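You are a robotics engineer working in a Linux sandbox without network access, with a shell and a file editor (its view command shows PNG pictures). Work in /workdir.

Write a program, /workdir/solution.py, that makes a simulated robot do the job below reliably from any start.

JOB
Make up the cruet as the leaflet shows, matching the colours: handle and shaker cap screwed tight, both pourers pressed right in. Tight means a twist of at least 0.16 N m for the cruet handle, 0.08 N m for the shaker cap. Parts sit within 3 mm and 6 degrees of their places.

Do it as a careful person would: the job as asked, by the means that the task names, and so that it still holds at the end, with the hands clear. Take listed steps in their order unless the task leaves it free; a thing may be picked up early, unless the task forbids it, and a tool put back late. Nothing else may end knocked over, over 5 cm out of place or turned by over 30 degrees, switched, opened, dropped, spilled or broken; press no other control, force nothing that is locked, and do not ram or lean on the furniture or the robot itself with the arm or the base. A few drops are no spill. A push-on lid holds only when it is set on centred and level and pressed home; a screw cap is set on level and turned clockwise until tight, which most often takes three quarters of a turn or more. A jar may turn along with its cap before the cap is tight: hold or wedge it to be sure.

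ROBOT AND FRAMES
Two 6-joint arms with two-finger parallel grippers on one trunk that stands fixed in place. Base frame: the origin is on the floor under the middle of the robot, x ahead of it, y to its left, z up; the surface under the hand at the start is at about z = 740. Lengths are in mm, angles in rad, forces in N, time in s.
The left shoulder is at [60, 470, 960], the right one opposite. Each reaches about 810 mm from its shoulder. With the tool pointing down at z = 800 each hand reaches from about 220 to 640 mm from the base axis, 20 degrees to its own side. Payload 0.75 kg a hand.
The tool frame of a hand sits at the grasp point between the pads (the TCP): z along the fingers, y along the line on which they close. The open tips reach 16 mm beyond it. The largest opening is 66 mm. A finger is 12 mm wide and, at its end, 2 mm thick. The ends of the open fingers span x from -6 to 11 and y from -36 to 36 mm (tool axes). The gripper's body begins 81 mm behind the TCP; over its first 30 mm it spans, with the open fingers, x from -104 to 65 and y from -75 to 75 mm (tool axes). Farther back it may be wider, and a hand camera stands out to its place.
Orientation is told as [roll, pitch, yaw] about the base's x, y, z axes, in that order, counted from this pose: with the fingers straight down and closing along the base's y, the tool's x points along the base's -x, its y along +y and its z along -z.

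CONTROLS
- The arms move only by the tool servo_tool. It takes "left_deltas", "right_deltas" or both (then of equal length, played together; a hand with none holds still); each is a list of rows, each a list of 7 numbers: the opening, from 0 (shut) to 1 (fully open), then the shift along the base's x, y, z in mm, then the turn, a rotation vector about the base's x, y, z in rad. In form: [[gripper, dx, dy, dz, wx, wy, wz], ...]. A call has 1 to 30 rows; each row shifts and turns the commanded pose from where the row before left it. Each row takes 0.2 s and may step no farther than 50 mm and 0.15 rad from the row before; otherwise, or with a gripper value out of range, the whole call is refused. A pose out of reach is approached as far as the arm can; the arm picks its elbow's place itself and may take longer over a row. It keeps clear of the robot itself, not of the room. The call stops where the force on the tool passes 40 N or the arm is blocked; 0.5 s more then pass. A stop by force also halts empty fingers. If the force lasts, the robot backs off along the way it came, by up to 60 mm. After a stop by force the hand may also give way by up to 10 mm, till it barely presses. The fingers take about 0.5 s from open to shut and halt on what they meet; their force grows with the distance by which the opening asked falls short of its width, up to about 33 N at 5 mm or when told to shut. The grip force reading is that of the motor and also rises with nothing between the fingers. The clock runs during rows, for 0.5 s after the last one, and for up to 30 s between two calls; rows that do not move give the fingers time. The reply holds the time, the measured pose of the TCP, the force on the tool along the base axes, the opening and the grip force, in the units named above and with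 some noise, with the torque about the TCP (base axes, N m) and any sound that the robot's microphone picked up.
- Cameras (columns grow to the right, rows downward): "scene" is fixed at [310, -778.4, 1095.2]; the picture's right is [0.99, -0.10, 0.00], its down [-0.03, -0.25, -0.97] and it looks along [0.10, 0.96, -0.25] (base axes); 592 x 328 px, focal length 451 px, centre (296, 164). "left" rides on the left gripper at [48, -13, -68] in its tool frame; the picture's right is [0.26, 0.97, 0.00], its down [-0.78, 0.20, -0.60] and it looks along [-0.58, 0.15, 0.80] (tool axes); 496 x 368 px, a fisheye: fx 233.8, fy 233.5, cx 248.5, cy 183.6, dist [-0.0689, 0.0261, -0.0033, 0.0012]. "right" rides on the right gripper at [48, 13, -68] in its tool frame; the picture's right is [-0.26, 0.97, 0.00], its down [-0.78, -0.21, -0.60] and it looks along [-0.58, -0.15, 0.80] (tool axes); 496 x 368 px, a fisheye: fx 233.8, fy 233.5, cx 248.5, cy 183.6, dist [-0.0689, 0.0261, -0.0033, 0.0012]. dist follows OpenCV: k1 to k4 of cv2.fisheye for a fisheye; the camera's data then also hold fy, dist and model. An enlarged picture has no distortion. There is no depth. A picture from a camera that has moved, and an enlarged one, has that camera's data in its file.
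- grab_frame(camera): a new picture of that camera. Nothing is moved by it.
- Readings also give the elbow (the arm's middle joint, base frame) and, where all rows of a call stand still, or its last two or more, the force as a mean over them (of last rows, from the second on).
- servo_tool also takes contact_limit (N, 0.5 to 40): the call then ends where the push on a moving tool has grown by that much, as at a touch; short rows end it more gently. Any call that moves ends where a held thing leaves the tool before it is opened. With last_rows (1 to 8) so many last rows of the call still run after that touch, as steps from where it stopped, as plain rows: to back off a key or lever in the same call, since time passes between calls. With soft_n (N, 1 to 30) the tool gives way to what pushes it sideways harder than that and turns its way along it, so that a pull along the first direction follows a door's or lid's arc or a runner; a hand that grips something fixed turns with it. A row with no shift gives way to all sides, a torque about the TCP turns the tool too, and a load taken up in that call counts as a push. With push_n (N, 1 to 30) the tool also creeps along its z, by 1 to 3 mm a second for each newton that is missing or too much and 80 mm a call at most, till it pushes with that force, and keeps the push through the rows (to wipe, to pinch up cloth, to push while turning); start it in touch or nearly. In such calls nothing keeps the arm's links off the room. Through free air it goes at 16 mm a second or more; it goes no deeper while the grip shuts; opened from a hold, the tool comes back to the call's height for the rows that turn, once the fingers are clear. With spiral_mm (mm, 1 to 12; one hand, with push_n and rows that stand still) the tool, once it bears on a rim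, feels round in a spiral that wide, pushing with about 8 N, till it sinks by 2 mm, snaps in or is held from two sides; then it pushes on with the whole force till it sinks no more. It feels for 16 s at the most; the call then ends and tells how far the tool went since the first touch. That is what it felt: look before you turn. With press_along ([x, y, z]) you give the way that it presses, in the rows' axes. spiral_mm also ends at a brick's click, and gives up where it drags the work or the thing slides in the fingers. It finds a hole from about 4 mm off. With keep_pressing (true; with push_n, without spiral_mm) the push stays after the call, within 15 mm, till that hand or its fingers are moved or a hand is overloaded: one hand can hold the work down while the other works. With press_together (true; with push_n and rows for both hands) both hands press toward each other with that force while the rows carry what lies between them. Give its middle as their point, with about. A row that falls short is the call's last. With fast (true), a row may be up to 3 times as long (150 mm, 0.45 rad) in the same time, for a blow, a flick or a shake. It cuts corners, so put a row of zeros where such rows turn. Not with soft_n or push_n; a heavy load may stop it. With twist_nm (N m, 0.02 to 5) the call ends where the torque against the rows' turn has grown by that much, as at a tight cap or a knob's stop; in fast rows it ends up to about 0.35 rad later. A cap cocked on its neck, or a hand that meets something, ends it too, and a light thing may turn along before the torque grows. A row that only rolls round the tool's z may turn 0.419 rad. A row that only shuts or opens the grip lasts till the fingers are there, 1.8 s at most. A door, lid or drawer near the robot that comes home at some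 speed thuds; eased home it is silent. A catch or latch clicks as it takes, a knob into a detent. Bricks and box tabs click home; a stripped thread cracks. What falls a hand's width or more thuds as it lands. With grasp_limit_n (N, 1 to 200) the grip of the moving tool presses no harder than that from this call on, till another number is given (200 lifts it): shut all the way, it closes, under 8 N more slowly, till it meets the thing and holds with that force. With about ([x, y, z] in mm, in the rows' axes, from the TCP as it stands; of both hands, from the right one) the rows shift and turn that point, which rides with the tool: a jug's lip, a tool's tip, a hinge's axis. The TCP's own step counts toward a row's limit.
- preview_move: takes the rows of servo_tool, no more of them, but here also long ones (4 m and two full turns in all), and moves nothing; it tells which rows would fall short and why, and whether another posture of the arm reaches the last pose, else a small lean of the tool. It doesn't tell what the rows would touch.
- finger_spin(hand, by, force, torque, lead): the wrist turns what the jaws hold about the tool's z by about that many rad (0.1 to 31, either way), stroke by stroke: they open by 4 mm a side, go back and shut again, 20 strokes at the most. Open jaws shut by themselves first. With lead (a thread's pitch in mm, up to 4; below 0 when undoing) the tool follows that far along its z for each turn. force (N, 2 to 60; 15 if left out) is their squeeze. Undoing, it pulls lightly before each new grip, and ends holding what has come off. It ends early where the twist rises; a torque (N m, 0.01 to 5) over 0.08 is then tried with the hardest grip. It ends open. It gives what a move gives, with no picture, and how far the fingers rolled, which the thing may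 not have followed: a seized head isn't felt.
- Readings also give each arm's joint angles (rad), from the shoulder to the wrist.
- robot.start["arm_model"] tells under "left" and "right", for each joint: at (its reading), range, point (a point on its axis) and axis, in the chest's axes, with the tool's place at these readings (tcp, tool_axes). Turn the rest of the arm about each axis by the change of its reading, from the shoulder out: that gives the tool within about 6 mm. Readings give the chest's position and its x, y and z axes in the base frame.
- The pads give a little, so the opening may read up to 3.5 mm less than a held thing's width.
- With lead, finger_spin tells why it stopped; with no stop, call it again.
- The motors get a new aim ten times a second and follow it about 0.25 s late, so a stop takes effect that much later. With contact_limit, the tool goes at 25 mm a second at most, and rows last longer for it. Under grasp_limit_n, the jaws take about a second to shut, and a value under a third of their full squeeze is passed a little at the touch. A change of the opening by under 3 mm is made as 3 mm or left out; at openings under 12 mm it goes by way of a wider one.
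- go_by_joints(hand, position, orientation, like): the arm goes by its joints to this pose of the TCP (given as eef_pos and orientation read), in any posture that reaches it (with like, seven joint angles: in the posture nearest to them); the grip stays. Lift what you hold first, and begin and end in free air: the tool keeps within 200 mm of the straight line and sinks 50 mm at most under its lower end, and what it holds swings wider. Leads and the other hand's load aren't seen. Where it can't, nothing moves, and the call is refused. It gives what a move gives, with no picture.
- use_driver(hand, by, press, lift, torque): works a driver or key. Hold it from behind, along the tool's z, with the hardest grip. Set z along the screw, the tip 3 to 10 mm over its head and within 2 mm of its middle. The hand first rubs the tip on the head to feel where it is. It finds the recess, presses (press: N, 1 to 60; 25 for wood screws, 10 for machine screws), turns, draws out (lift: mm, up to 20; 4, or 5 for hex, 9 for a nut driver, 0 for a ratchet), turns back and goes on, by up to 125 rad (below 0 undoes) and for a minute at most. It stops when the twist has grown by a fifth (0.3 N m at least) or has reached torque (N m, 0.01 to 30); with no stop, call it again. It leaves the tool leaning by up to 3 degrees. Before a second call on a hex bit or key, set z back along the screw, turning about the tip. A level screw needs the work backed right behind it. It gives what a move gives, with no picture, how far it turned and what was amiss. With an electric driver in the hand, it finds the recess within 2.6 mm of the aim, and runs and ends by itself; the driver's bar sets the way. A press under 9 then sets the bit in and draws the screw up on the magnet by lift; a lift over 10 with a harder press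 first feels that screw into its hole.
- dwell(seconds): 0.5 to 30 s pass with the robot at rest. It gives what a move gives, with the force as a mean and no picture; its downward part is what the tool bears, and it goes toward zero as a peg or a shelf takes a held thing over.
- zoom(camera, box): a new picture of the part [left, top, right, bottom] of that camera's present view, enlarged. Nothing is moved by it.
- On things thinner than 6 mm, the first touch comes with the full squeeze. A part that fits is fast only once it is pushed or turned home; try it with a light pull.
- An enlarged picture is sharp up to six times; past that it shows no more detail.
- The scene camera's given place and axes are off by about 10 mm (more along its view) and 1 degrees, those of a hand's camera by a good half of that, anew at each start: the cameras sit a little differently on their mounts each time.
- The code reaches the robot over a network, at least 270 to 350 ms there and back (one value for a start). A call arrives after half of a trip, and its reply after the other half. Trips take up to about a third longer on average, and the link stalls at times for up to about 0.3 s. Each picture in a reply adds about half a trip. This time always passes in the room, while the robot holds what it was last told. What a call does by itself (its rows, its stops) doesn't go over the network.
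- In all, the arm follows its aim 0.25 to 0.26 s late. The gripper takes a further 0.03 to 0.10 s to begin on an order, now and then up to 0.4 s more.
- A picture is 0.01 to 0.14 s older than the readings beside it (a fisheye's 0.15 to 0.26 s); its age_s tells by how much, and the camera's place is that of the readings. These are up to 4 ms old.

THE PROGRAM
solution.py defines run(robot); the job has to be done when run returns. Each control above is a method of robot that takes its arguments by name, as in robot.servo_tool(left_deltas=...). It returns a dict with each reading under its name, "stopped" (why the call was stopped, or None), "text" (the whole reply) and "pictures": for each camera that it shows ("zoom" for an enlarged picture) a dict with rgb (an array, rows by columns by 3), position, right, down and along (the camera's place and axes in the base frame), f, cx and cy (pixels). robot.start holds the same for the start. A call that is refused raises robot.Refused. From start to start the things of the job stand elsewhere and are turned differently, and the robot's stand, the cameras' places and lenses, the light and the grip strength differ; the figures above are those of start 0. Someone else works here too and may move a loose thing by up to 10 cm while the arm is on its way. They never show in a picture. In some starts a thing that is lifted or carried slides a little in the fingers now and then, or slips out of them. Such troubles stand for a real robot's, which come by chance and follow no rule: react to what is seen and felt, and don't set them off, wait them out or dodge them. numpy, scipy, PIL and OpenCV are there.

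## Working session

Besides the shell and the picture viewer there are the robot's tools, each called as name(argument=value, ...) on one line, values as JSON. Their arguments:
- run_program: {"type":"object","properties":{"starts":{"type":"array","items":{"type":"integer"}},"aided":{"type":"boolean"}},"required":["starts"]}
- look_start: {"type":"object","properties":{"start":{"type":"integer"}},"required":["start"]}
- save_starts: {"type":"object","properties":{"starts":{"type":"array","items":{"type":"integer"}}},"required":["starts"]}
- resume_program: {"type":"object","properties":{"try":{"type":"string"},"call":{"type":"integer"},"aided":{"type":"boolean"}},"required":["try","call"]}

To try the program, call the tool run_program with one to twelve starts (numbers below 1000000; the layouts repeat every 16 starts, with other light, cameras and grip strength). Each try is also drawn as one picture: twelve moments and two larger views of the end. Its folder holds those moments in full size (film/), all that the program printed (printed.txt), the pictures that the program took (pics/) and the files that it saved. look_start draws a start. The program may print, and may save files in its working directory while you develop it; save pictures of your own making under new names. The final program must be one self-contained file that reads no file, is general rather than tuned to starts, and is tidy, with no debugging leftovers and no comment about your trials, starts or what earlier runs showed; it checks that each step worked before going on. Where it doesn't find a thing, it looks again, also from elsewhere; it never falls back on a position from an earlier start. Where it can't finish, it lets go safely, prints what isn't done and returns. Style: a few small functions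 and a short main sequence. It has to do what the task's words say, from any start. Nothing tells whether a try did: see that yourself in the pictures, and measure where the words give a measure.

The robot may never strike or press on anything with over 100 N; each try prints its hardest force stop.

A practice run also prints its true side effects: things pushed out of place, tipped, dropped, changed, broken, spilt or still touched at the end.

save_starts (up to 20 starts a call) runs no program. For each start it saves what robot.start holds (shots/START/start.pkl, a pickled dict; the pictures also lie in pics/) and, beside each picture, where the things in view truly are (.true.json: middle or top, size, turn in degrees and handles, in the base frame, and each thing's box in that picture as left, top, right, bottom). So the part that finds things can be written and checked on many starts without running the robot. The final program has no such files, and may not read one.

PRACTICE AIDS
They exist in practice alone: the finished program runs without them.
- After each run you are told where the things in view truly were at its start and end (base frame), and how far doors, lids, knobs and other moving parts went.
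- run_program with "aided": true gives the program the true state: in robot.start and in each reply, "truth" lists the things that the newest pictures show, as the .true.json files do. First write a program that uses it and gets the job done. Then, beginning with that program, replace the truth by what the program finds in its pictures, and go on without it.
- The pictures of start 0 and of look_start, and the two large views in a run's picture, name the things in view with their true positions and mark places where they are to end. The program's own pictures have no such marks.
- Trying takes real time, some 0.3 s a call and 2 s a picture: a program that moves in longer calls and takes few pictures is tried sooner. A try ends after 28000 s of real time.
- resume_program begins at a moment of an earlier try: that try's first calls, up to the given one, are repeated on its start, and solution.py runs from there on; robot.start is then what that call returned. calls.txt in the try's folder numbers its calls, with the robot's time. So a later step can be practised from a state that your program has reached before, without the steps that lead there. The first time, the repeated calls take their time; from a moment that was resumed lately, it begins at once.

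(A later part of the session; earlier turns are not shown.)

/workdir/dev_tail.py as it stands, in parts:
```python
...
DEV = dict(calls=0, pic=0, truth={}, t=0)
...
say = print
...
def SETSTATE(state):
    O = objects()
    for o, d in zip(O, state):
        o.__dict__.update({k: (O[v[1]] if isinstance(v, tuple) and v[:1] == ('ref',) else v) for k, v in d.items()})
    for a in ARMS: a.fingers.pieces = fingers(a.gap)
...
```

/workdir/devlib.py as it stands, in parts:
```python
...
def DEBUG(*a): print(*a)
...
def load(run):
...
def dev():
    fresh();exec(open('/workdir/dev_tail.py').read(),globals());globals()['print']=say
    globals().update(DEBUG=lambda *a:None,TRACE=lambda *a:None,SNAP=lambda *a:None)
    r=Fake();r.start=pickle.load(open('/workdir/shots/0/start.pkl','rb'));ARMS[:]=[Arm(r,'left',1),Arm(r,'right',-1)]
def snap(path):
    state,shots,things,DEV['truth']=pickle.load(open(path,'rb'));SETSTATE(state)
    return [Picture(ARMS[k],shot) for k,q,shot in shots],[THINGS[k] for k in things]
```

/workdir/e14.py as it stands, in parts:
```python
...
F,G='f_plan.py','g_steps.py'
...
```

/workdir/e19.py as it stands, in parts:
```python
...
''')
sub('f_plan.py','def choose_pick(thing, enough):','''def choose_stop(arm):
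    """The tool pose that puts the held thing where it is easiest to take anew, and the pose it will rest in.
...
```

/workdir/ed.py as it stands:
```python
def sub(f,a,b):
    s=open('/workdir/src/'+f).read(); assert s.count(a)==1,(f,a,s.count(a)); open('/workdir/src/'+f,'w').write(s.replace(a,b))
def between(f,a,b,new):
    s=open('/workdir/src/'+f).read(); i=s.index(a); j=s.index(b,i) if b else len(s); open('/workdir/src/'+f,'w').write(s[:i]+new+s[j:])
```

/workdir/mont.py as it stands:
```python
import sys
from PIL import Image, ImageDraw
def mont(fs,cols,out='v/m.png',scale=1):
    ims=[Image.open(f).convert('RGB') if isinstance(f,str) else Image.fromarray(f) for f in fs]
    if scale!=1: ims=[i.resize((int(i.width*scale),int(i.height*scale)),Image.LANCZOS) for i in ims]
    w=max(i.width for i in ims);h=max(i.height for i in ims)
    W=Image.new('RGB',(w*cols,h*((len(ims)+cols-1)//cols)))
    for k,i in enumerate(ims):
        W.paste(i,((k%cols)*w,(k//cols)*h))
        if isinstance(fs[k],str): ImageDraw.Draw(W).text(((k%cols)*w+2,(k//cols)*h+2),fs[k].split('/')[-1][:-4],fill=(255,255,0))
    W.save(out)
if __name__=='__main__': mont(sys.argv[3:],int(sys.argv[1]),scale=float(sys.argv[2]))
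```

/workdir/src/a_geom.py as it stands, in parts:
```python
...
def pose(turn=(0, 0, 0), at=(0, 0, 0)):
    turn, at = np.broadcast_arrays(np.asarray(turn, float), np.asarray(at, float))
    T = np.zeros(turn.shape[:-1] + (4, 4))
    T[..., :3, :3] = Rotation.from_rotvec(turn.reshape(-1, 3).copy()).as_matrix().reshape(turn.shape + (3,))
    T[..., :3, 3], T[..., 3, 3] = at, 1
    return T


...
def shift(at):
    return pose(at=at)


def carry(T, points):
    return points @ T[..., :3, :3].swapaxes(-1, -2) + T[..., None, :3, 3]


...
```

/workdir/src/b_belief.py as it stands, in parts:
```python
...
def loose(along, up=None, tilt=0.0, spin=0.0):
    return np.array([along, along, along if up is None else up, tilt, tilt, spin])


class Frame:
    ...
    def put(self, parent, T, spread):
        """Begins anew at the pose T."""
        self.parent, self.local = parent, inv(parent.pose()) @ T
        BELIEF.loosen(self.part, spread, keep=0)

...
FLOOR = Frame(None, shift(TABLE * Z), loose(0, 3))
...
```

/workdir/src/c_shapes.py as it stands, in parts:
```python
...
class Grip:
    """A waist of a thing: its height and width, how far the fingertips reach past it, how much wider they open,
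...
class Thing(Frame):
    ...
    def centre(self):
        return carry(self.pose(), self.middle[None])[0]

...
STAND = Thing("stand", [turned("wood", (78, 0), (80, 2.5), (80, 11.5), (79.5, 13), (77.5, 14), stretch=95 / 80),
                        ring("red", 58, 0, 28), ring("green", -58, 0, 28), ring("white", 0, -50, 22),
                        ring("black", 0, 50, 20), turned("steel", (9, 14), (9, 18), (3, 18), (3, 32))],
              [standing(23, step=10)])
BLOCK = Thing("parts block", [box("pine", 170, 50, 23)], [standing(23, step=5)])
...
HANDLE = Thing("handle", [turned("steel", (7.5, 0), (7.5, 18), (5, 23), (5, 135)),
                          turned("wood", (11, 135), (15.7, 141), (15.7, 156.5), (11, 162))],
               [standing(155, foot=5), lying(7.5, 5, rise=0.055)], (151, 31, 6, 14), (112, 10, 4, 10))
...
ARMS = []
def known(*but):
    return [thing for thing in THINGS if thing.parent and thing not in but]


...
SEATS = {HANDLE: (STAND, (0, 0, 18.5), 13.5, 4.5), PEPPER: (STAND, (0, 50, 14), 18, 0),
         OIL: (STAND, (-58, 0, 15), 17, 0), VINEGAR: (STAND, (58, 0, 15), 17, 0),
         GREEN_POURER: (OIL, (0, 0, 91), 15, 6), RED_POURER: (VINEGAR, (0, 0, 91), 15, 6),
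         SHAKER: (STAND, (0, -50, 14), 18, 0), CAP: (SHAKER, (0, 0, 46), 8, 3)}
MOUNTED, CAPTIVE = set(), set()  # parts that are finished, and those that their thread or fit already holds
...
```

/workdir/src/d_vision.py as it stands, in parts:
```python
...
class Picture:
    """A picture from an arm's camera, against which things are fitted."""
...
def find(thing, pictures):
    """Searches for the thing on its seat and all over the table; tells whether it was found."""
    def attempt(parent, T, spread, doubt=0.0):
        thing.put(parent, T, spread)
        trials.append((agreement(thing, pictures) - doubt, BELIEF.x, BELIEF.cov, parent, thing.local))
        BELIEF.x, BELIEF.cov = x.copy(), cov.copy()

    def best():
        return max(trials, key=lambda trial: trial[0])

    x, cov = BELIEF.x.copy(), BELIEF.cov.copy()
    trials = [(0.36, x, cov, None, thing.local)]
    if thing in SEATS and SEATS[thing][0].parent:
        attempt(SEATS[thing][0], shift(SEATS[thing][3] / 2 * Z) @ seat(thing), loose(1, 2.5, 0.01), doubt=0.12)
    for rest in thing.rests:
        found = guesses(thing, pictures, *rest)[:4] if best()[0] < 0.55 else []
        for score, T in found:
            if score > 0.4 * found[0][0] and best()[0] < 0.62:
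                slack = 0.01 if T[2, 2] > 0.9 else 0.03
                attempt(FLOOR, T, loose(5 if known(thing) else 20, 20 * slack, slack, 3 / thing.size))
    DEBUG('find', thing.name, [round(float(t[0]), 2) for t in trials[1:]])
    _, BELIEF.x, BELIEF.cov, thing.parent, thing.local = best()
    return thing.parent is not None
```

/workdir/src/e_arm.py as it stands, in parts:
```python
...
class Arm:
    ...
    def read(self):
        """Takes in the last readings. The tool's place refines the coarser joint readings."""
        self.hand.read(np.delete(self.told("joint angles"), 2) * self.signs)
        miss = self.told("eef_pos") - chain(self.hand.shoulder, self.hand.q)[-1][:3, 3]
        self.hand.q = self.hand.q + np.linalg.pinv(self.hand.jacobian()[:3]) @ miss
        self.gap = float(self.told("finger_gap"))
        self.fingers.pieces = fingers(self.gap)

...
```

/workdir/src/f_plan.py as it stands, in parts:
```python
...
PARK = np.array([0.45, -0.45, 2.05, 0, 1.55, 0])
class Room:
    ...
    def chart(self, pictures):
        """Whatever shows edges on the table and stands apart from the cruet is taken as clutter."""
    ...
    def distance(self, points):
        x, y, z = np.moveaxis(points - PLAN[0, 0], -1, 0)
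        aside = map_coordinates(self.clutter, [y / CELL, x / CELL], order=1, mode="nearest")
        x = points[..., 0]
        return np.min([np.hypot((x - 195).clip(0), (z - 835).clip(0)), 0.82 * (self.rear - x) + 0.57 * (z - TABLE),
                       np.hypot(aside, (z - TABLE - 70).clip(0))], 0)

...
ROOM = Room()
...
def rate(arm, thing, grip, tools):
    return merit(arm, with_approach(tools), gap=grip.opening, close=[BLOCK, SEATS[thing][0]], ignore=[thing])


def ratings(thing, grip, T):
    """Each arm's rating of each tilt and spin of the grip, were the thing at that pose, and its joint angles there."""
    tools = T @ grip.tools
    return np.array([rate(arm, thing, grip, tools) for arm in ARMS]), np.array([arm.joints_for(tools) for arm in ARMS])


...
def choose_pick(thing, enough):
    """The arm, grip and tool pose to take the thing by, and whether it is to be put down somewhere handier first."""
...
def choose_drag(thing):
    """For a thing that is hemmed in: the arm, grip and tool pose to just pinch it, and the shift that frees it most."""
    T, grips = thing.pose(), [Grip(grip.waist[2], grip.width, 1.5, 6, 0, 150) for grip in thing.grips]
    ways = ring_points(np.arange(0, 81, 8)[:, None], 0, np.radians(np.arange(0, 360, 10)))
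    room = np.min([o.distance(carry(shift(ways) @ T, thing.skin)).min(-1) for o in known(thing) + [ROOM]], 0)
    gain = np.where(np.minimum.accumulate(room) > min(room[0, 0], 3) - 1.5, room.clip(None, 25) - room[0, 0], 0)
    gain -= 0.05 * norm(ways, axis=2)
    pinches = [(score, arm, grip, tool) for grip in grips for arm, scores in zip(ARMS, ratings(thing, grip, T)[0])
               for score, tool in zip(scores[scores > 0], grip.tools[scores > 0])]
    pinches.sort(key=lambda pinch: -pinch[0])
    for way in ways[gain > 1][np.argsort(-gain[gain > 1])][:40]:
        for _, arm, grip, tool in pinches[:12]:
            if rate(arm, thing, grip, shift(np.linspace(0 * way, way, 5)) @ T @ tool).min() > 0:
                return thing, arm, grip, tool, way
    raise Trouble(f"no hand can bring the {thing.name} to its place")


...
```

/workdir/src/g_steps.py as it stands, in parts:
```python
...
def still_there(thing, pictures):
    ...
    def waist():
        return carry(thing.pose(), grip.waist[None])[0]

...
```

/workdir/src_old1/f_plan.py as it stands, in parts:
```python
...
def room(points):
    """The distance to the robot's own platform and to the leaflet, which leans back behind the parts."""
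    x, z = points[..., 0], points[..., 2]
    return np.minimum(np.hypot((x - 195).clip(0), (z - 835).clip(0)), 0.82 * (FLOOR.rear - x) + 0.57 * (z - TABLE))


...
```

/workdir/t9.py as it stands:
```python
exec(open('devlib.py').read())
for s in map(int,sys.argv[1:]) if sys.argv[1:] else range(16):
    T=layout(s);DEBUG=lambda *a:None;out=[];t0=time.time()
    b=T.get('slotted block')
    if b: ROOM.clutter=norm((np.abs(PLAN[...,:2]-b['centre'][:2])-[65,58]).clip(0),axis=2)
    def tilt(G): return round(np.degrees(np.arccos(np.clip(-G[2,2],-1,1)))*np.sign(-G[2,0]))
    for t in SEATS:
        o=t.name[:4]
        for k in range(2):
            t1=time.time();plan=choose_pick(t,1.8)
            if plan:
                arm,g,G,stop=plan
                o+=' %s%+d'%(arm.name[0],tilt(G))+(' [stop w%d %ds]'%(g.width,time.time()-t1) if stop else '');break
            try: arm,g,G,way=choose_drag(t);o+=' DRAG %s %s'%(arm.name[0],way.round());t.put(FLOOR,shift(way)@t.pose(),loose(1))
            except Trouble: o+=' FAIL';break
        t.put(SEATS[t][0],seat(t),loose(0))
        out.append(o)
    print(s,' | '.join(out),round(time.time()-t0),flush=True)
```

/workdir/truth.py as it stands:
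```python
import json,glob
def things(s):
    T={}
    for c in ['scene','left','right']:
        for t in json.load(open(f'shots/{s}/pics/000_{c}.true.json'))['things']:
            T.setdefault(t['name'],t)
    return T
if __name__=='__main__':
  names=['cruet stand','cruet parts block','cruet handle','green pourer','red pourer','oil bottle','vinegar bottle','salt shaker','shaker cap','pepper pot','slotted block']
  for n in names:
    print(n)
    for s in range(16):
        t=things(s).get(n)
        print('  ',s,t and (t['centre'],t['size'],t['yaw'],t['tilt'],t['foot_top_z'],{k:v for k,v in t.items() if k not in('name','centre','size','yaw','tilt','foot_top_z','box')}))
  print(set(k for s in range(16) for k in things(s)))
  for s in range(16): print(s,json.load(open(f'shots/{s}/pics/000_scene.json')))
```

```bash
cd /workdir; ls runs/050_start157 | grep -v look | tr '\n' ' '; grep -n "" runs/050_start157/log.txt | sed -n '/MARK done red pourer/,$p' | grep -v "route\|# stock" | cut -c1-220 | head -150
```

```text
calls.txt film film.png log.txt mark032.pkl mark072.pkl mark077.pkl mark222.pkl mark228.pkl mark260.pkl mark304.pkl mark309.pkl mark350.pkl mark355.pkl mark397.pkl mark402.pkl mark442.pkl mark447.pkl mark500.pkl mark539.pkl mark544.pkl mark600.pkl mark617.pkl mark651.pkl mark674.pkl mark709.pkl mark715.pkl mark747.pkl mark776.pkl mark811.pkl mark815.pkl pics printed.txt snap032.pkl snap036.pkl snap038.pkl snap047.pkl snap053.pkl snap057.pkl snap072.pkl snap077.pkl snap081.pkl snap083.pkl snap100.pkl snap102.pkl snap120.pkl snap122.pkl snap141.pkl snap143.pkl snap162.pkl snap164.pkl snap183.pkl snap185.pkl snap203.pkl snap205.pkl snap222.pkl snap228.pkl snap260.pkl snap263.pkl snap265.pkl snap274.pkl snap281.pkl snap285.pkl snap304.pkl snap309.pkl snap315.pkl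 snap317.pkl snap326.pkl snap330.pkl snap334.pkl snap350.pkl snap355.pkl snap360.pkl snap362.pkl snap372.pkl snap377.pkl snap381.pkl snap397.pkl snap402.pkl snap408.pkl snap410.pkl snap419.pkl snap426.pkl snap430.pkl snap442.pkl snap447.pkl snap453.pkl snap455.pkl snap478.pkl snap480.pkl snap500.pkl snap505.pkl snap507.pkl snap517.pkl snap523.pkl snap527.pkl snap539.pkl snap544.pkl snap548.pkl snap550.pkl snap576.pkl snap578.pkl snap600.pkl snap605.pkl snap607.pkl snap616.pkl snap651.pkl snap655.pkl snap657.pkl snap667.pkl snap709.pkl snap713.pkl snap715.pkl snap747.pkl snap751.pkl snap753.pkl snap769.pkl snap811.pkl snap815.pkl solution.py trace.txt 358:MARK done red pourer call 600 t 1189.4
360: fetch salt shaker 2.79
361: pick salt shaker left 36 tilt -20.0
363:  look 605 saltsh 0.62 saltsh*3 0.62 saltsh*8 0.63
364:  look 607 saltsh 0.60 saltsh*3 0.61 saltsh*8 0.62
365:  # at salt sh err [-1.6  0.5  0.1] tilt 0.4 0 true 338 269 767 yaw 41
366:  gap 34.7 32.9 [ 1.6 -0.1  4.5]
367:  off centre 0.1
368:  look 616 saltsh 0.59 saltsh*3 0.59 saltsh*8 0.59
369:  in hand [0.5 0.3 1. ]
370:  # lifted salt sh err [-2.5  0.3  1.4] tilt 0.6 0 true 337 271 790 yaw 40
371:  spin 1.0
373:  STOP 617 stopped in row 8 (left hand): the held thing left the tool; the commanded pose is now the measured one
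374:Trouble: the salt shaker slipped out of the fingers
375:MARK trouble call 617 t 1233.3
391:  still stand 0.71
392:  still parts block 0.92
393:  still oil bottle 0.62
394:  still vinegar bottle 0.65
395:  still shaker cap 0.78
396:  still pepper pot 0.62
397:  still handle 0.66
398:  still green pourer 0.61
399:  still red pourer 0.62
400:find salt shaker [0.08, 0.3, 0.25, 0.24, 0.23, 0.42, 0.34, 0.28, 0.25]
410:MARK stock call 651 t 1307.3
411: fetch salt shaker 0.0
412: pick salt shaker left 36 tilt -45.0
414:  look 655 saltsh 0.38 saltsh*3 0.34 saltsh*8 0.36
415:  look 657 saltsh 0.32 saltsh*3 0.27 saltsh*8 0.27
416:  # at salt sh err [ 1.3 -4.1  0.5] tilt 90.3 90 true 290 331 758 yaw 31
417:  gap 33.9 32.9 [ 1.1 -1.7 -0.7]
418:  off centre 0.4
419:  look 667 saltsh 0.25 saltsh*3 0.33 saltsh*8 0.29 saltsh*3 0.29 saltsh*3 0.17 saltsh*3 0.21 saltsh*3 0.20 saltsh*3 0.09 saltsh*3 0.20 saltsh*3 0.11 saltsh*3 0.20 saltsh*3 0.09 saltsh*3 0.16
420:Trouble: the salt shaker isn't where it was
421:MARK trouble call 674 t 1373.0
437:  still stand 0.71
438:  still parts block 0.91
439:  still oil bottle 0.62
440:  still vinegar bottle 0.63
441:  still shaker cap 0.77
442:  still pepper pot 0.64
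443:  still handle 0.66
444:  still green pourer 0.59
445:  still red pourer 0.6
446:find salt shaker [0.12, 0.31, 0.27, 0.24, 0.26, 0.42, 0.33, 0.25, 0.24]
456:MARK stock call 709 t 1453.4
457: fetch salt shaker 0.0
458: pick salt shaker left 36 tilt -45.0
460:  look 713 saltsh 0.33 saltsh*3 0.27 saltsh*8 0.30
461:  look 715 saltsh 0.28 saltsh*3 0.28 saltsh*8 0.24
462:Trouble: the salt shaker isn't where it was
463:MARK trouble call 715 t 1497.5
479:  still stand 0.71
480:  still parts block 0.92
481:  still oil bottle 0.62
482:  still vinegar bottle 0.65
483:  still salt shaker 0.4
484:  still shaker cap 0.78
485:  still pepper pot 0.6
486:  still handle 0.68
487:  still green pourer 0.58
488:  still red pourer 0.57
498:MARK stock call 747 t 1575.3
499: fetch salt shaker 0.0
500: pick salt shaker left 36 tilt -45.0
502:  look 751 saltsh 0.33 saltsh*3 0.22 saltsh*8 0.27
503:  look 753 saltsh 0.30 saltsh*3 0.30 saltsh*8 0.30
504:  # at salt sh err [ 0.4 -3.7 -0.4] tilt 92.7 90 true 296 335 758 yaw 32
505:  gap 34.7 33.3 [ 7.1 -3.6  9.8]
506:  off centre -0.9
507:  look 769 saltsh 0.27 saltsh*3 0.26 saltsh*8 0.25 saltsh*3 0.31 saltsh*3 0.25 saltsh*3 0.24 saltsh*3 0.18 saltsh*3 0.14 saltsh*3 0.12 saltsh*3 0.16 saltsh*3 0.15 saltsh*3 0.12 saltsh*3 0.07
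508:Trouble: the salt shaker isn't where it was
509:MARK trouble call 776 t 1646.9
525:  still stand 0.72
526:  still parts block 0.91
527:  still oil bottle 0.59
528:  still vinegar bottle 0.65
529:  still shaker cap 0.75
530:  still pepper pot 0.62
531:  still handle 0.67
532:  still green pourer 0.6
533:  still red pourer 0.63
534:find salt shaker [0.06, 0.28, 0.25, 0.25, 0.23, 0.37, 0.34, 0.27, 0.26]
544:MARK stock call 811 t 1728.2
545: fetch salt shaker 0.0
546: pick salt shaker left 36 tilt -40.0
548:  look 815 saltsh 0.23 saltsh*3 0.24 saltsh*8 0.23
549:Trouble: the salt shaker isn't where it was
550:MARK trouble call 815 t 1771.3
```

View /workdir/runs/050_start157/film.png

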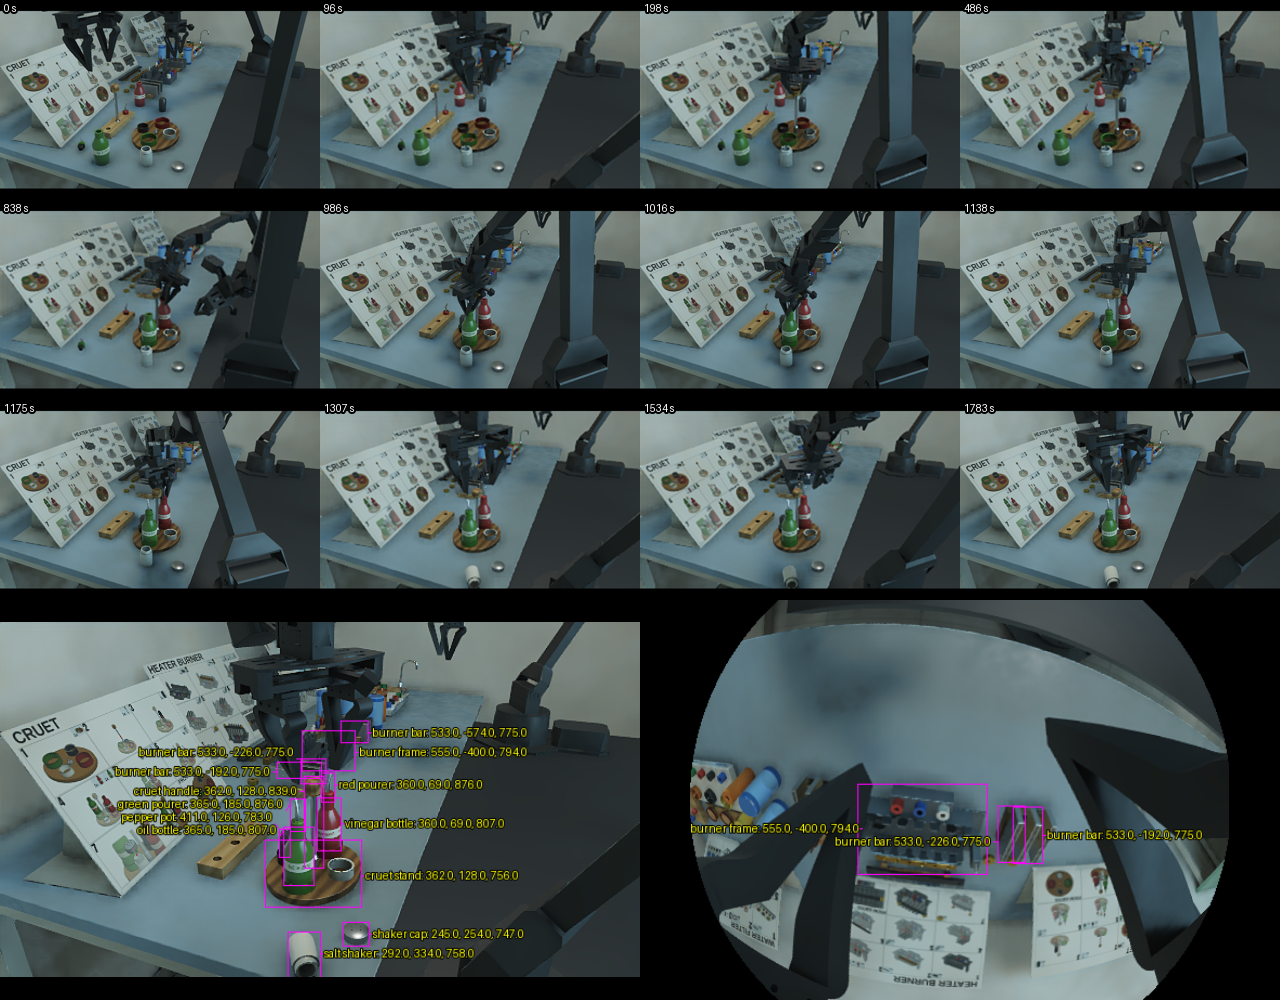

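```bash
cd /workdir; R=runs/050_start157; python3 mont.py 3 0.55 $R/look655_0.jpg $R/look657_0.jpg $R/look667_0.jpg $R/look713_0.jpg $R/look753_0.jpg $R/look815_0.jpg; grep -l "tilt 9[0-9.]* 90\|tilt 8[0-9.]* 90" runs/*/log.txt | head -0; grep -H "# stock \(salt\|pepper\|oil\|vinegar\).* 90 true" runs/*/log.txt | cut -c1-150
```

```text
runs/029_start18/log.txt:  # stock oil bot err [ 2.   0.9 -0.3] tilt 90.8 90 true 453 251 764 yaw -101
runs/029_start18/log.txt:  # stock oil bot err [ 1.7  0.8 -0.9] tilt 90.7 90 true 453 251 764 yaw -101
runs/029_start18/log.txt:  # stock oil bot err [ 1.7  1.4 -1.1] tilt 90.8 90 true 453 251 764 yaw -101
runs/030_start35/log.txt:  # stock pepper  err [ 0.4 -0.7 -1. ] tilt 89.2 90 true 445 -23 756 yaw 180
runs/030_start39/log.txt:  # stock pepper  err [-186.6  184.8    1.3] tilt 3.2 90 true 614 -148 756 yaw -27
runs/030_start39/log.txt:  # stock pepper  err [-184.5  161.8    3.8] tilt 2.0 90 true 614 -148 756 yaw -27
runs/030_start39/log.txt:  # stock oil bot err [0.  0.5 0.4] tilt 91.1 90 true 434 129 764 yaw 15
runs/030_start39/log.txt:  # stock pepper  err [-183.7  157.9   -1.8] tilt 0.5 90 true 614 -148 756 yaw -27
runs/030_start39/log.txt:  # stock oil bot err [0.3 0.9 1.2] tilt 92.0 90 true 482 120 764 yaw 26
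runs/030_start39/log.txt:  # stock pepper  err [-183.4  157.9   -4. ] tilt 0.4 90 true 614 -148 756 yaw -27
runs/030_start39/log.txt:  # stock oil bot err [1.3 0.3 0.5] tilt 91.8 90 true 482 120 764 yaw 26
runs/030_start39/log.txt:  # stock pepper  err [-182.9  156.1    0.4] tilt 1.0 90 true 614 -148 756 yaw -27
runs/030_start39/log.txt:  # stock oil bot err [1.2 0.4 0.3] tilt 91.8 90 true 482 120 764 yaw 26
runs/030_start39/log.txt:  # stock pepper  err [-184.4  157.1   -9.6] tilt 1.9 90 true 614 -148 756 yaw -27
runs/030_start39/log.txt:  # stock oil bot err [0.9 1.2 0.1] tilt 91.9 90 true 482 120 764 yaw 26
runs/030_start39/log.txt:  # stock pepper  err [-181.4  155.2  -20.2] tilt 2.8 90 true 614 -148 756 yaw -27
runs/030_start39/log.txt:  # stock oil bot err [1.3 0.8 0. ] tilt 91.9 90 true 482 120 764 yaw 26
runs/030_start39/log.txt:  # stock pepper  err [-182.9  155.   -16.2] tilt 2.2 90 true 614 -148 756 yaw -27
runs/030_start39/log.txt:  # stock oil bot err [ 1.3  0.6 -0.1] tilt 92.0 90 true 482 120 764 yaw 26
runs/030_start39/log.txt:  # stock pepper  err [-183.2  155.6  -15. ] tilt 1.4 90 true 614 -148 756 yaw -27
runs/030_start39/log.txt:  # stock oil bot err [ 1.2  0.4 -0.1] tilt 92.0 90 true 482 120 764 yaw 26
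runs/030_start39/log.txt:  # stock pepper  err [-183.5  156.   -13.5] tilt 0.8 90 true 614 -148 756 yaw -27
runs/030_start45/log.txt:  # stock oil bot err [-0.6  1.3 -0.5] tilt 90.4 90 true 463 230 764 yaw 1
runs/037_start67/log.txt:  # stock salt sh err [-0.4  1.2 -0.3] tilt 88.5 90 true 385 233 758 yaw 102
runs/037_start68/log.txt:  # stock oil bot err [ 2.4 -1.5 -0.1] tilt 90.7 90 true 564 101 764 yaw -20
runs/050_start157/log.txt:  # stock salt sh err [ 0.2 -1.  -0.4] tilt 91.8 90 true 290 331 758 yaw 31
runs/050_start157/log.txt:  # stock salt sh err [-0.8 -0.1 -0.2] tilt 93.2 90 true 296 335 758 yaw 32
runs/050_start157/log.txt:  # stock salt sh err [-0.7 -0.2 -0.5] tilt 93.1 90 true 296 335 758 yaw 32
runs/050_start157/log.txt:  # stock salt sh err [-0.5  0.3 -0.3] tilt 92.0 90 true 292 334 758 yaw 32
```

View /workdir/v/m.png

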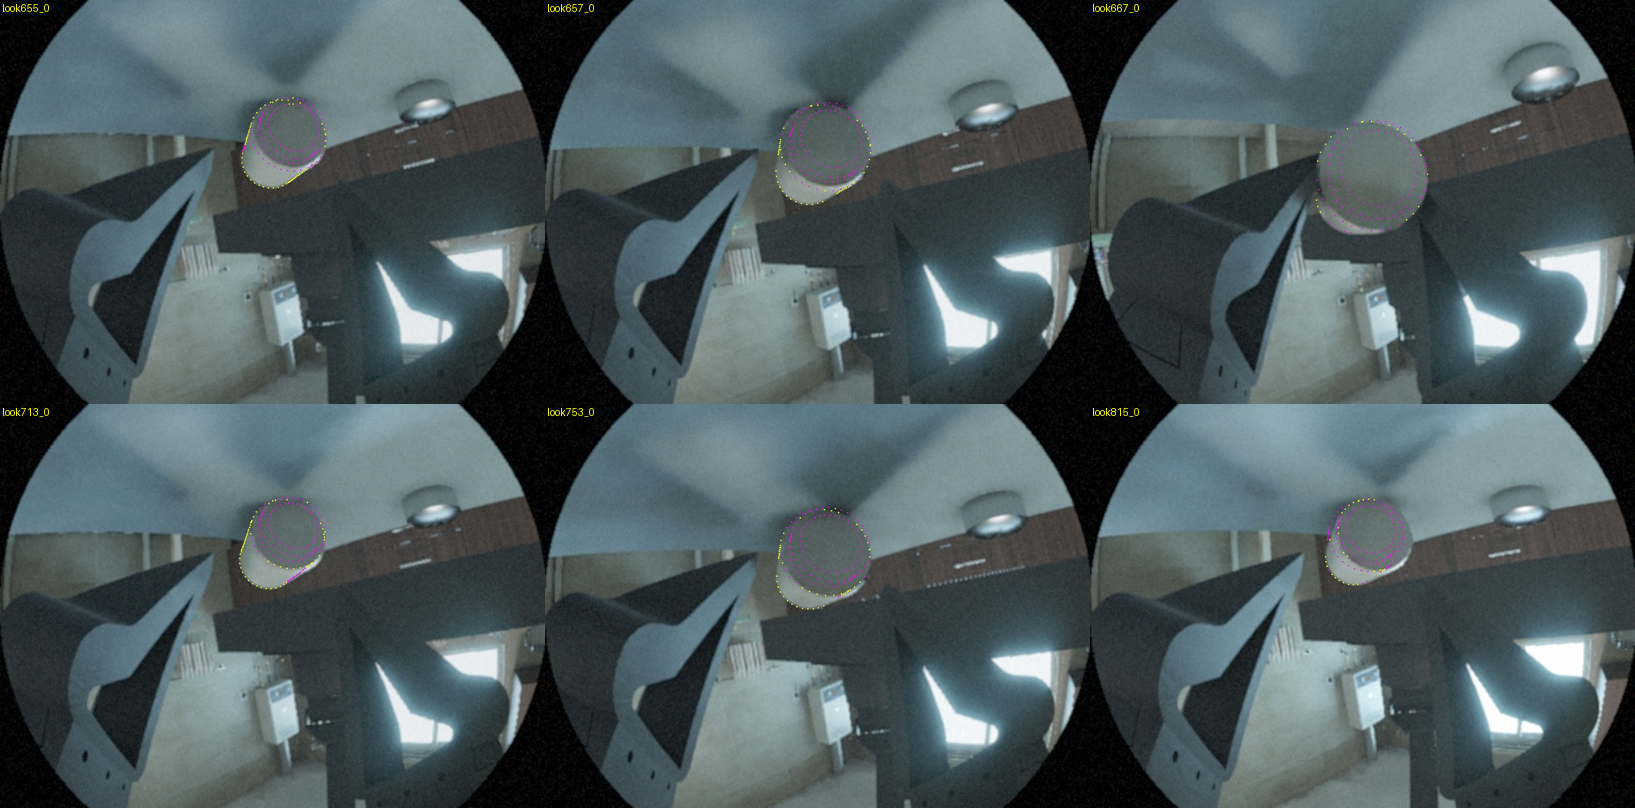

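```bash
cd /workdir; cat > e20.py <<'E'
from ed import *
sub('d_vision.py','''        for score, T in found:
            if score > 0.4 * found[0][0] and best()[0] < 0.62:
                slack = 0.01 if T[2, 2] > 0.9 else 0.03
                attempt(FLOOR, T, loose(5 if known(thing) else 20, 20 * slack, slack, 3 / thing.size))
''','''        for score, T in found:
            if score > 0.4 * found[0][0] and best()[0] < 0.62:
                slack, ways = (0.01, [T]) if T[2, 2] > 0.9 else (0.03, [T, T @ end_for_end])
                for way in ways:
                    attempt(FLOOR, way, loose(5 if known(thing) else 20, 20 * slack, slack, 3 / thing.size))
''')
sub('d_vision.py','''    trials = [(0.36, x, cov, None, thing.local)]
''','''    trials, end_for_end = [(0.36, x, cov, None, thing.local)], pose(np.pi * X, 2 * thing.middle * Z)
''')
E
python3 e20.py; cat > t46.py <<'E'
exec(open('devlib.py').read())
def tilt(G): return round(np.degrees(np.arccos(np.clip(-G[2,2],-1,1)))*np.sign(-G[2,0]))
for f,name in [('050_start157/snap651','SHAKER'),('050_start157/snap709','SHAKER'),('050_start157/snap811','SHAKER')]:
    dev();DEBUG=say;pics,_=snap('runs/'+f+'.pkl');t=globals()[name]
    for o in known(t): still_there(o,pics) if o is STAND else None
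    t.parent=None;t0=time.time();find(t,pics);say(t.centre().round(),t.pose()[:3,2].round(2),time.time()-t0)
    for a in ARMS: a.hand.read(PARK*a.signs)
    ROOM.chart(pics)
    for a in ARMS: a.hand.read(PARK*a.signs)
    MOUNTED.update(list(SEATS)[:6]);p=choose_pick(t,1.8);say(p and (p[0].name,tilt(p[2]),p[3],rate(p[0],t,p[1],(t.pose()@p[2])[None])))
E
python3 t46.py; grep -n "" runs/050_start147/log.txt | grep -v "route\|# stock\|still" | sed -n 1,75p | cut -c1-200; grep "# stock" runs/050_start147/log.txt | tail -9; grep "# stock" runs/050_start159/log.txt | tail -9
```

```text
  still stand 0.06
  still stand 0.06
find salt shaker [0.02, 0.18, 0.2, 0.07, 0.19, 0.08, 0.08, 0.18, 0.22, 0.0, 0.0, 0.22, 0.21]
[ 1.  0. 15.] [ 0.34  0.01 -0.94] 5.811877965927124
 fetch salt shaker 0.0
None
  still stand 0.06
  still stand 0.06
find salt shaker [0.0, 0.16, 0.13, 0.17, 0.06, 0.07, 0.1, 0.21, 0.27, 0.0, 0.0, 0.18, 0.18]
[-0.  0. 15.] [ 0.71 -0.01 -0.71] 5.6730382442474365
 fetch salt shaker 0.0
None
  still stand 0.05
  still stand 0.06
find salt shaker [-0.04, 0.19, 0.19, 0.08, 0.11, 0.1, 0.09, 0.09, 0.11, 0.21, 0.25, 0.0, 0.0]
[-0. -0. 12.] [ 0.71  0.01 -0.7 ] 5.3499250411987305
 fetch salt shaker 0.0
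None
17:find stand [0.6, 0.18]
18:find parts block [0.87]
19:find oil bottle [0.09, 0.62]
20:find vinegar bottle [0.07, 0.65]
21:find salt shaker [0.09, 0.65]
22:find shaker cap [0.27, 0.38, 0.77]
23:find pepper pot [-0.03, 0.57, 0.3, 0.22, 0.3]
24:find handle [0.12, 0.78]
25:find green pourer [0.27, 0.54]
26:find red pourer [0.09, 0.44]
36:MARK stock call 32 t 71.2
37: fetch handle 2.99
38: pick handle left 31 tilt -20.0
40:  look 36 handle 0.91
41:  look 38 handle 0.88
42:  # at handle err [ 0.1  0.9 -0.1] tilt 0.3 0 true 522 74 826 yaw 103
43:  gap 30.3 31.0 [-8.2  6.8  0.5]
44:  off centre -1.3
45:  look 49 handle 0.37 handle*3 0.68
46:  in hand [  1.1  -0.5 -14.5]
47:  # lifted handle err [-3.4 10.9  6. ] tilt 3.4 8 true 521 62 844 yaw 100
48:  spin 1.0
50:  STOP 50 stopped in row 1 (left hand): the held thing left the tool; the commanded pose is now the measured one
51:Trouble: the handle slipped out of the fingers
52:MARK trouble call 50 t 121.7
78:find handle [0.1, 0.57, 0.49]
88:MARK stock call 85 t 201.6
89: fetch handle 0.0
90: drag handle left 10 [-7.  4.  0.] [ 0.39 -0.6  -0.7 ]
92:  look 88 handle 0.87
93:  look 90 handle 0.90
94:  # at handle err [1.3 1.8 0.9] tilt 88.2 87 true 600 46 753 yaw -165
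95:  gap 8.5 [-11.2   7.    4.1]
96:  dragged 8.5 [-0.2  1.6 -1.5] cruet [353  10 756] y-84 t0
97:  dragged 8.5 [13.  -8.2 -4.6] cruet [353  10 756] y-84 t0
98:  dragged 8.5 [ 9.  -4.6 -1.8] cruet [353  10 756] y-84 t0
133: fetch handle 0.0
134:Trouble: no hand can bring the handle to its place
135:MARK trouble call 138 t 314.0
169:MARK stock call 168 t 388.8
170: fetch handle 0.0
171:Trouble: no hand can bring the handle to its place
172:MARK trouble call 168 t 388.8
206:MARK stock call 198 t 463.5
207: fetch handle 0.0
208: pick handle left 10 tilt 110.0
210:  look 201 handle 0.73
211:  look 203 handle 0.86
212:  # at handle err [-0.5  2.9  1.6] tilt 88.1 86 true 594 48 752 yaw -162
213:  gap 8.9 31.4 [-7.7  6.8  1.8]
214:  off centre -1.4
215:  look 211 handle 0.68
216:  in hand [ 1.2  1.  -1.9]
217:  # lifted handle err [ 1.2  3.3 -1.3] tilt 88.0 87 true 593 51 786 yaw -163
218: set aside handle 0 0.68
220:  look 229 handle 0.71
221:  # aside handle err [ 1.2 -0.1 -0.5] tilt 86.8 86 true 310 -170 752 yaw -90
223: fetch handle 2.52
224: pick handle right 31 tilt -65.0
226:  look 234 handle 0.72
227:  look 236 handle 0.71
228:  # at handle err [-1.9 -1.8 -0.1] tilt 86.8 86 true 310 -170 752 yaw -90
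229:  gap 30.7 30.8 [0.3 0.2 4.7]
230:  off centre 0.5
231:  look 246 handle 0.54 handle*3 0.55 handle*8 0.56
232:  in hand [1.  0.1 1.5]
233:  # lifted handle err [-1.2 -1.4  0.1] tilt 86.5 86 true 309 -170 791 yaw -90
234:  spin 1.0
237:  look 254 stand 0.57/0.63 stand*3 0.57/0.65 stand*8 0.58/0.65 handle 0.70/0.57 handle*3 0.70/0.58 handle*8 0.70/0.61
238:  look 258 stand 0.58/0.68 stand*3 0.58/0.69 stand*8 0.58/0.69 handle 0.67/0.62 handle*3 0.74/0.61 handle*8 0.74/0.62
239:  # over handle err [-0.3  0.2  1.3] tilt 0.2 0 true 354 8 866 yaw -106
240:  look 272 stand 0.60/0.70 stand*3 0.61/0.70 stand*8 0.62/0.70 handle 0.61/0.60 handle*3 0.62/0.60 handle*8 0.68/0.30
241:  down [0.3 3.7 0.2] [ 0.5 -3.   8.6]
242:  # down handle err [ 0.3 -0.1  0.2] tilt 0.1 0 true 354 11 843 yaw -105
243:MARK down handle call 272 t 624.2
  # stock parts b err [1.7 0.3 0.6] tilt 1.2 0 true 521 74 751 yaw -78
  # stock oil bot err [-0.4  0.6  1.3] tilt 0.4 0 true 353 54 807 yaw 74
  # stock vinegar err [-0.1 -0.5  1. ] tilt 0.5 0 true 346 -62 807 yaw 82
  # stock salt sh err [0.  0.1 1.8] tilt 0.2 0 true 298 -1 781 yaw 179
  # stock shaker  err [0.  0.1 1.1] tilt 0.4 0 true 298 -1 808 yaw -117
  # stock pepper  err [ 0.4  0.1 -0. ] tilt 0.5 0 true 398 -7 783 yaw 47
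  # stock handle err [0.1 0.1 0.4] tilt 0.4 0 true 349 -4 839 yaw -115
  # stock green p err [-0.3  0.8  0.9] tilt 0.6 0 true 353 54 876 yaw 85
  # stock red pou err [0.3 0.3 0.5] tilt 0.6 0 true 346 -63 876 yaw -172
  # stock parts b err [ 1.1 -1.6  0.4] tilt 0.6 0 true 591 25 751 yaw -84
  # stock oil bot err [0.2 0.8 0.9] tilt 0.3 0 true 405 66 807 yaw -122
  # stock vinegar err [-0.6 -1.   0.8] tilt 0.3 0 true 435 -45 807 yaw 5
  # stock salt sh err [-0.4  0.5  2.1] tilt 0.5 0 true 372 -3 781 yaw -72
  # stock shaker  err [-0.4  0.4  0.9] tilt 0.6 0 true 372 -3 808 yaw 14
  # stock pepper  err [-0.2 -1.3 -0.2] tilt 0.7 0 true 469 24 783 yaw -47
  # stock handle err [-0.1 -0.1  0.6] tilt 0.4 0 true 420 10 839 yaw 59
  # stock green p err [ 0.   0.6 -0. ] tilt 0.4 1 true 405 66 877 yaw 62
  # stock red pou err [-0.6 -0.9  0.2] tilt 0.0 0 true 435 -45 876 yaw 161
```

```bash
cd /workdir; cat > t46.py <<'E'
exec(open('devlib.py').read())
def tilt(G): return round(np.degrees(np.arccos(np.clip(-G[2,2],-1,1)))*np.sign(-G[2,0]))
def stock_snap(path):
    state,shots,things,DEV['truth']=pickle.load(open(path,'rb'));SETSTATE(state);pics=[]
    for k,q,shot in shots:
        for a in ARMS: a.hand.read(PARK*a.signs)
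        ARMS[k].hand.read(q);pics.append(Picture(ARMS[k],shot))
    return pics
if __name__=='__main__':
  for f,name in [('050_start157/snap651','SHAKER'),('050_start157/snap709','SHAKER'),('050_start157/snap811','SHAKER')]:
    dev();DEBUG=say;pics=stock_snap('runs/'+f+'.pkl');t=globals()[name]
    for o in known(t): still_there(o,pics) if o is STAND else None
    t.parent=None;t0=time.time();find(t,pics);say(t.centre().round(),t.pose()[:3,2].round(2),time.time()-t0)
    ROOM.chart(pics)
    for a in ARMS: a.hand.read(PARK*a.signs)
    MOUNTED.update(list(SEATS)[:6]);p=choose_pick(t,1.8);say(p and (p[0].name,tilt(p[2]),p[3],rate(p[0],t,p[1],(t.pose()@p[2])[None])))
E
python3 t46.py & 
cat > t47.py <<'E'
exec(open('devlib.py').read())
def tilt(G): return round(np.degrees(np.arccos(np.clip(-G[2,2],-1,1)))*np.sign(-G[2,0]))
for m in (85,138,168,198):
    dev();state,*_=pickle.load(open(f'runs/050_start147/mark{m:03d}.pkl','rb'));SETSTATE(state);t=HANDLE
    say(m,t.centre().round(),t.pose()[:3,2].round(2),'block',BLOCK.centre().round(),'rear',ROOM.rear,'room',[round(o.distance(carry(t.pose(),t.skin)).min(),1) for o in known(t)+[ROOM]])
    for g in t.grips+[Grip(g.waist[2], g.width, 1.5, 6, 0, 150) for g in t.grips]:
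        s=ratings(t,g,t.pose())[0];say('   ',g.width,g.pinch,s.max((1,2)).round(2),(s>0).sum())
E
python3 t47.py > v/t47.txt; wait; cat v/t47.txt; R=runs/050_start147; ls $R/pics | grep png | awk -F_ '$1>180 && $1<260' | tr '\n' ' '
```

```text
  still stand 0.72
find salt shaker [0.05, 0.3, 0.25, 0.25, 0.25, 0.41, 0.5, 0.34, 0.4, 0.27, 0.31, 0.26, 0.3]
[289. 334. 755.] [-0.56  0.83  0.01] 6.13340950012207
 fetch salt shaker 0.0
('left', -50, True, array([0.82909222]))
  still stand 0.72
find salt shaker [0.05, 0.32, 0.26, 0.26, 0.26, 0.44, 0.52, 0.34, 0.4, 0.27, 0.29, 0.26, 0.3]
[294. 338. 755.] [-0.55  0.83  0.02] 6.793060541152954
 fetch salt shaker 0.0
('left', -45, True, array([0.83988569]))
  still stand 0.72
find salt shaker [0.05, 0.29, 0.25, 0.24, 0.23, 0.38, 0.45, 0.34, 0.42, 0.27, 0.31, 0.27, 0.3]
[291. 336. 754.] [-0.56  0.83  0.01] 6.555296897888184
 fetch salt shaker 0.0
('left', -50, True, array([0.83677466]))
85 [610.  48. 747.] [ 0.2  -0.98  0.04] block [528.  75. 745.] rear 665.3062519171544 room [np.float64(152.5), np.float64(31.3), np.float64(133.8), np.float64(101.5), np.float64(241.0), np.float64(302.2), np.float64(92.3), np.float64(52.9), np.float64(49.5), np.float64(23.4)]
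    31 [ 3.5  0.  10. ] [-0.85 -0.  ] 0
    10 [ 3.5  0.  12. ] [-0.04 -0.01] 0
    31 [ 3.5  0.  14.5] [-0.05 -0.02] 0
    10 [ 3.5  0.  14.5] [ 0.2  -0.01] 7
138 [604.  50. 748.] [ 0.18 -0.98  0.03] block [528.  75. 746.] rear 658.848826334548 room [np.float64(146.1), np.float64(26.2), np.float64(129.1), np.float64(98.7), np.float64(236.7), np.float64(298.3), np.float64(86.5), np.float64(49.7), np.float64(49.5), np.float64(23.6)]
    31 [ 3.5  0.  10. ] [-0.58 -0.01] 0
    10 [ 3.5  0.  12. ] [ 0.07 -0.  ] 1
    31 [ 3.5  0.  14.5] [-0.02 -0.01] 0
    10 [ 3.5  0.  14.5] [ 0.31 -0.01] 7
168 [604.  50. 747.] [ 0.17 -0.98  0.03] block [528.  75. 745.] rear 657.0743074587247 room [np.float64(144.4), np.float64(24.7), np.float64(128.8), np.float64(97.9), np.float64(236.6), np.float64(298.2), np.float64(85.0), np.float64(49.4), np.float64(49.5), np.float64(23.4)]
    31 [ 3.5  0.  10. ] [-0.52 -0.  ] 0
    10 [ 3.5  0.  12. ] [ 0.1 -0. ] 1
    31 [ 3.5  0.  14.5] [-0.01 -0.  ] 0
    10 [ 3.5  0.  14.5] [ 0.33 -0.  ] 7
198 [603.  50. 747.] [ 0.17 -0.98  0.03] block [528.  75. 745.] rear 656.663150437523 room [np.float64(144.1), np.float64(24.2), np.float64(128.7), np.float64(97.5), np.float64(236.4), np.float64(298.0), np.float64(84.7), np.float64(49.4), np.float64(49.5), np.float64(23.1)]
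    31 [ 3.5  0.  10. ] [-0.51 -0.  ] 0
    10 [ 3.5  0.  12. ] [ 0.1 -0. ] 2
    31 [ 3.5  0.  14.5] [-0.01 -0.  ] 0
    10 [ 3.5  0.  14.5] [ 0.33 -0.  ] 7
182_left.png 184_left.png 189_right.png 191_right.png 193_right.png 196_right.png 199_right.png 201_right.png 206_left.png 208_left.png 210_left.png 213_left.png 216_left.png 218_left.png 222_right.png 224_right.png 226_right.png 230_right.png 232_right.png 234_right.png 239_left.png 241_left.png 249_left.png 
```

```bash
cd /workdir; cat > e21.py <<'E'
from ed import *
sub('f_plan.py','''    """For a thing that is hemmed in: the arm, grip and tool pose to just pinch it, and the shift that frees it most."""''',
'''    """For a thing hemmed in or far off: the arm, grip and tool pose to just pinch it, and the shift that helps most."""''')
sub('f_plan.py','''    gain = np.where(np.minimum.accumulate(room) > min(room[0, 0], 3) - 1.5, room.clip(None, 25) - room[0, 0], 0)
    gain -= 0.05 * norm(ways, axis=2)
''','''    far = np.min([norm(thing.centre() + ways - arm.hand.shoulder, axis=2) for arm in ARMS], 0)
    ease = room.clip(None, 25) - 0.15 * far.clip(670) - 0.05 * norm(ways, axis=2)
    gain = np.where(np.minimum.accumulate(room) > min(room[0, 0], 3) - 1.5, ease - ease[0, 0], 0)
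''')
E
python3 e21.py; cat > t47.py <<'E'
exec(open('devlib.py').read())
def tilt(G): return round(np.degrees(np.arccos(np.clip(-G[2,2],-1,1)))*np.sign(-G[2,0]))
for m in (85,138,168):
    dev();state,*_=pickle.load(open(f'runs/050_start147/mark{m:03d}.pkl','rb'));SETSTATE(state);t=HANDLE
    p=choose_drag(t);say(m,p[1].name,p[2].width,tilt(p[3]),p[4].round())
    t.put(FLOOR,shift(p[4])@t.pose(),loose(0));p=choose_pick(t,1.5);say('   then',p and (p[0].name,p[1].width,tilt(p[2]),p[3],rate(p[0],t,p[1],(t.pose()@p[2])[None]).round(2)))
E
sed -i 's/try: arm,g,G,way=choose_drag(t)/try: _,arm,g,G,way=choose_drag(t)/' t9.py; nproc
python3 t47.py > v/t47.txt & for k in "0 1 2 3" "4 5 6 7" "8 9 10 11" "12 13 14 15"; do OMP_NUM_THREADS=1 python3 t9.py $k > "v/t9_${k%% *}.txt" & done; wait; cat v/t47.txt v/t9_0.txt v/t9_4.txt v/t9_8.txt v/t9_12.txt; grep -H " drag " runs/04[4-9]*/log.txt runs/050*/log.txt | cut -c1-130
```

```text
2
85 left 10 130 [-7.  4.  0.]
   then ('left', 10, 110, True, array([0.01]))
0 hand l+40 | pepp r-55 | oil  l+0 | vine r+15 | gree l-60 | red  r+105 [stop w14 81s] | salt l-30 | shak l+15 96
1 hand l-20 | pepp r+40 | oil  l+0 | vine r+5 | gree l-65 | red  l-45 | salt l-20 | shak l+15 14
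2 hand l-25 | pepp r+40 | oil  l+0 | vine r+0 | gree l+90 | red  r-35 | salt l+30 | shak l+15 13
3 hand l-20 | pepp l+35 | oil  l+0 | vine r+0 | gree l+80 [stop w7 25s] | red  r-90 | salt l-20 | shak l+15 37
4 hand l+80 | pepp r+50 | oil  l+0 | vine r-10 | gree l-50 | red  r-70 [stop w7 40s] | salt l-25 | shak l+15 54
5 hand l-25 | pepp r+50 | oil  l+0 | vine r+15 | gree l-10 | red  r-40 | salt l-25 | shak l+15 14
6 hand l-35 | pepp l+35 | oil  l+0 | vine r+20 | gree l-35 | red  DRAG r [-28. -48.   0.] r-55 | salt l-30 | shak l+15 40
7 hand l-20 | pepp l+40 | oil  l+0 | vine r+0 | gree l+85 [stop w14 53s] | red  r-90 | salt l+35 | shak l+15 63
8 hand l+40 | pepp l+40 | oil  l+0 | vine r+10 | gree l-25 | red  r-35 | salt l-25 | shak l+15 16
9 hand r-35 | pepp r+40 | oil  l+0 | vine r+0 | gree l-90 [stop w14 77s] | red  r+75 | salt l+35 | shak l+15 89
10 hand l-25 | pepp l+45 | oil  l+0 | vine r+10 | gree l-10 | red  r-70 | salt l-25 | shak l+15 12
11 hand l-30 | pepp l-15 | oil  l+0 | vine r-10 | gree l+20 | red  r+75 | salt l-20 | shak l+15 14
12 hand r-30 | pepp l-35 | oil  l-10 | vine r-45 | gree l-105 [stop w14 84s] | red  r-70 | salt l+25 [stop w36 76s] | shak r+30 173
13 hand l-10 | pepp l-30 | oil  l+0 | vine r+20 | gree l-80 | red  l+20 | salt l+30 | shak l+15 6
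14 hand l-70 [stop w10 5s] | pepp l-20 | oil  l+0 | vine r+20 | gree l+0 | red  r-35 | salt l+35 | shak l+15 11
15 hand l-40 | pepp r+60 | oil  l-10 | vine r-10 | gree l+65 | red  DRAG r [-24. -42.   0.] r-50 | salt l-30 | shak r+15 18
runs/044_start86/log.txt: drag red pourer right 14 [-28. -48.   0.] [ 0.29  0.53 -0.8 ]
runs/045_start102/log.txt: drag red pourer right 14 [-26. -31.   0.] [ 0.29  0.53 -0.8 ]
runs/045_start95/log.txt: drag red pourer right 14 [-14. -38.   0.] [ 0.55  0.29 -0.78]
runs/046_start118/log.txt: drag red pourer right 14 [-28. -48.   0.] [ 0.3   0.5  -0.81]
runs/046_start127/log.txt: drag red pourer right 14 [-14. -38.   0.] [ 0.56  0.29 -0.78]
runs/047_start113/log.txt: drag handle left 31 [45. -0.  0.] [-0. -0. -1.]
runs/050_start147/log.txt: drag handle left 10 [-7.  4.  0.] [ 0.39 -0.6  -0.7 ]
runs/050_start150/log.txt: drag red pourer right 14 [-28. -48.   0.] [ 0.28  0.54 -0.79]Traceback (most recent call last):
  File "/workdir/t47.py", line 5, in <module>
    p=choose_drag(t);say(m,p[1].name,p[2].width,tilt(p[3]),p[4].round())
  File "/workdir/src/f_plan.py", line 184, in choose_drag
    raise Trouble(f"no hand can bring the {thing.name} to its place")
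Trouble: no hand can bring the handle to its place
```

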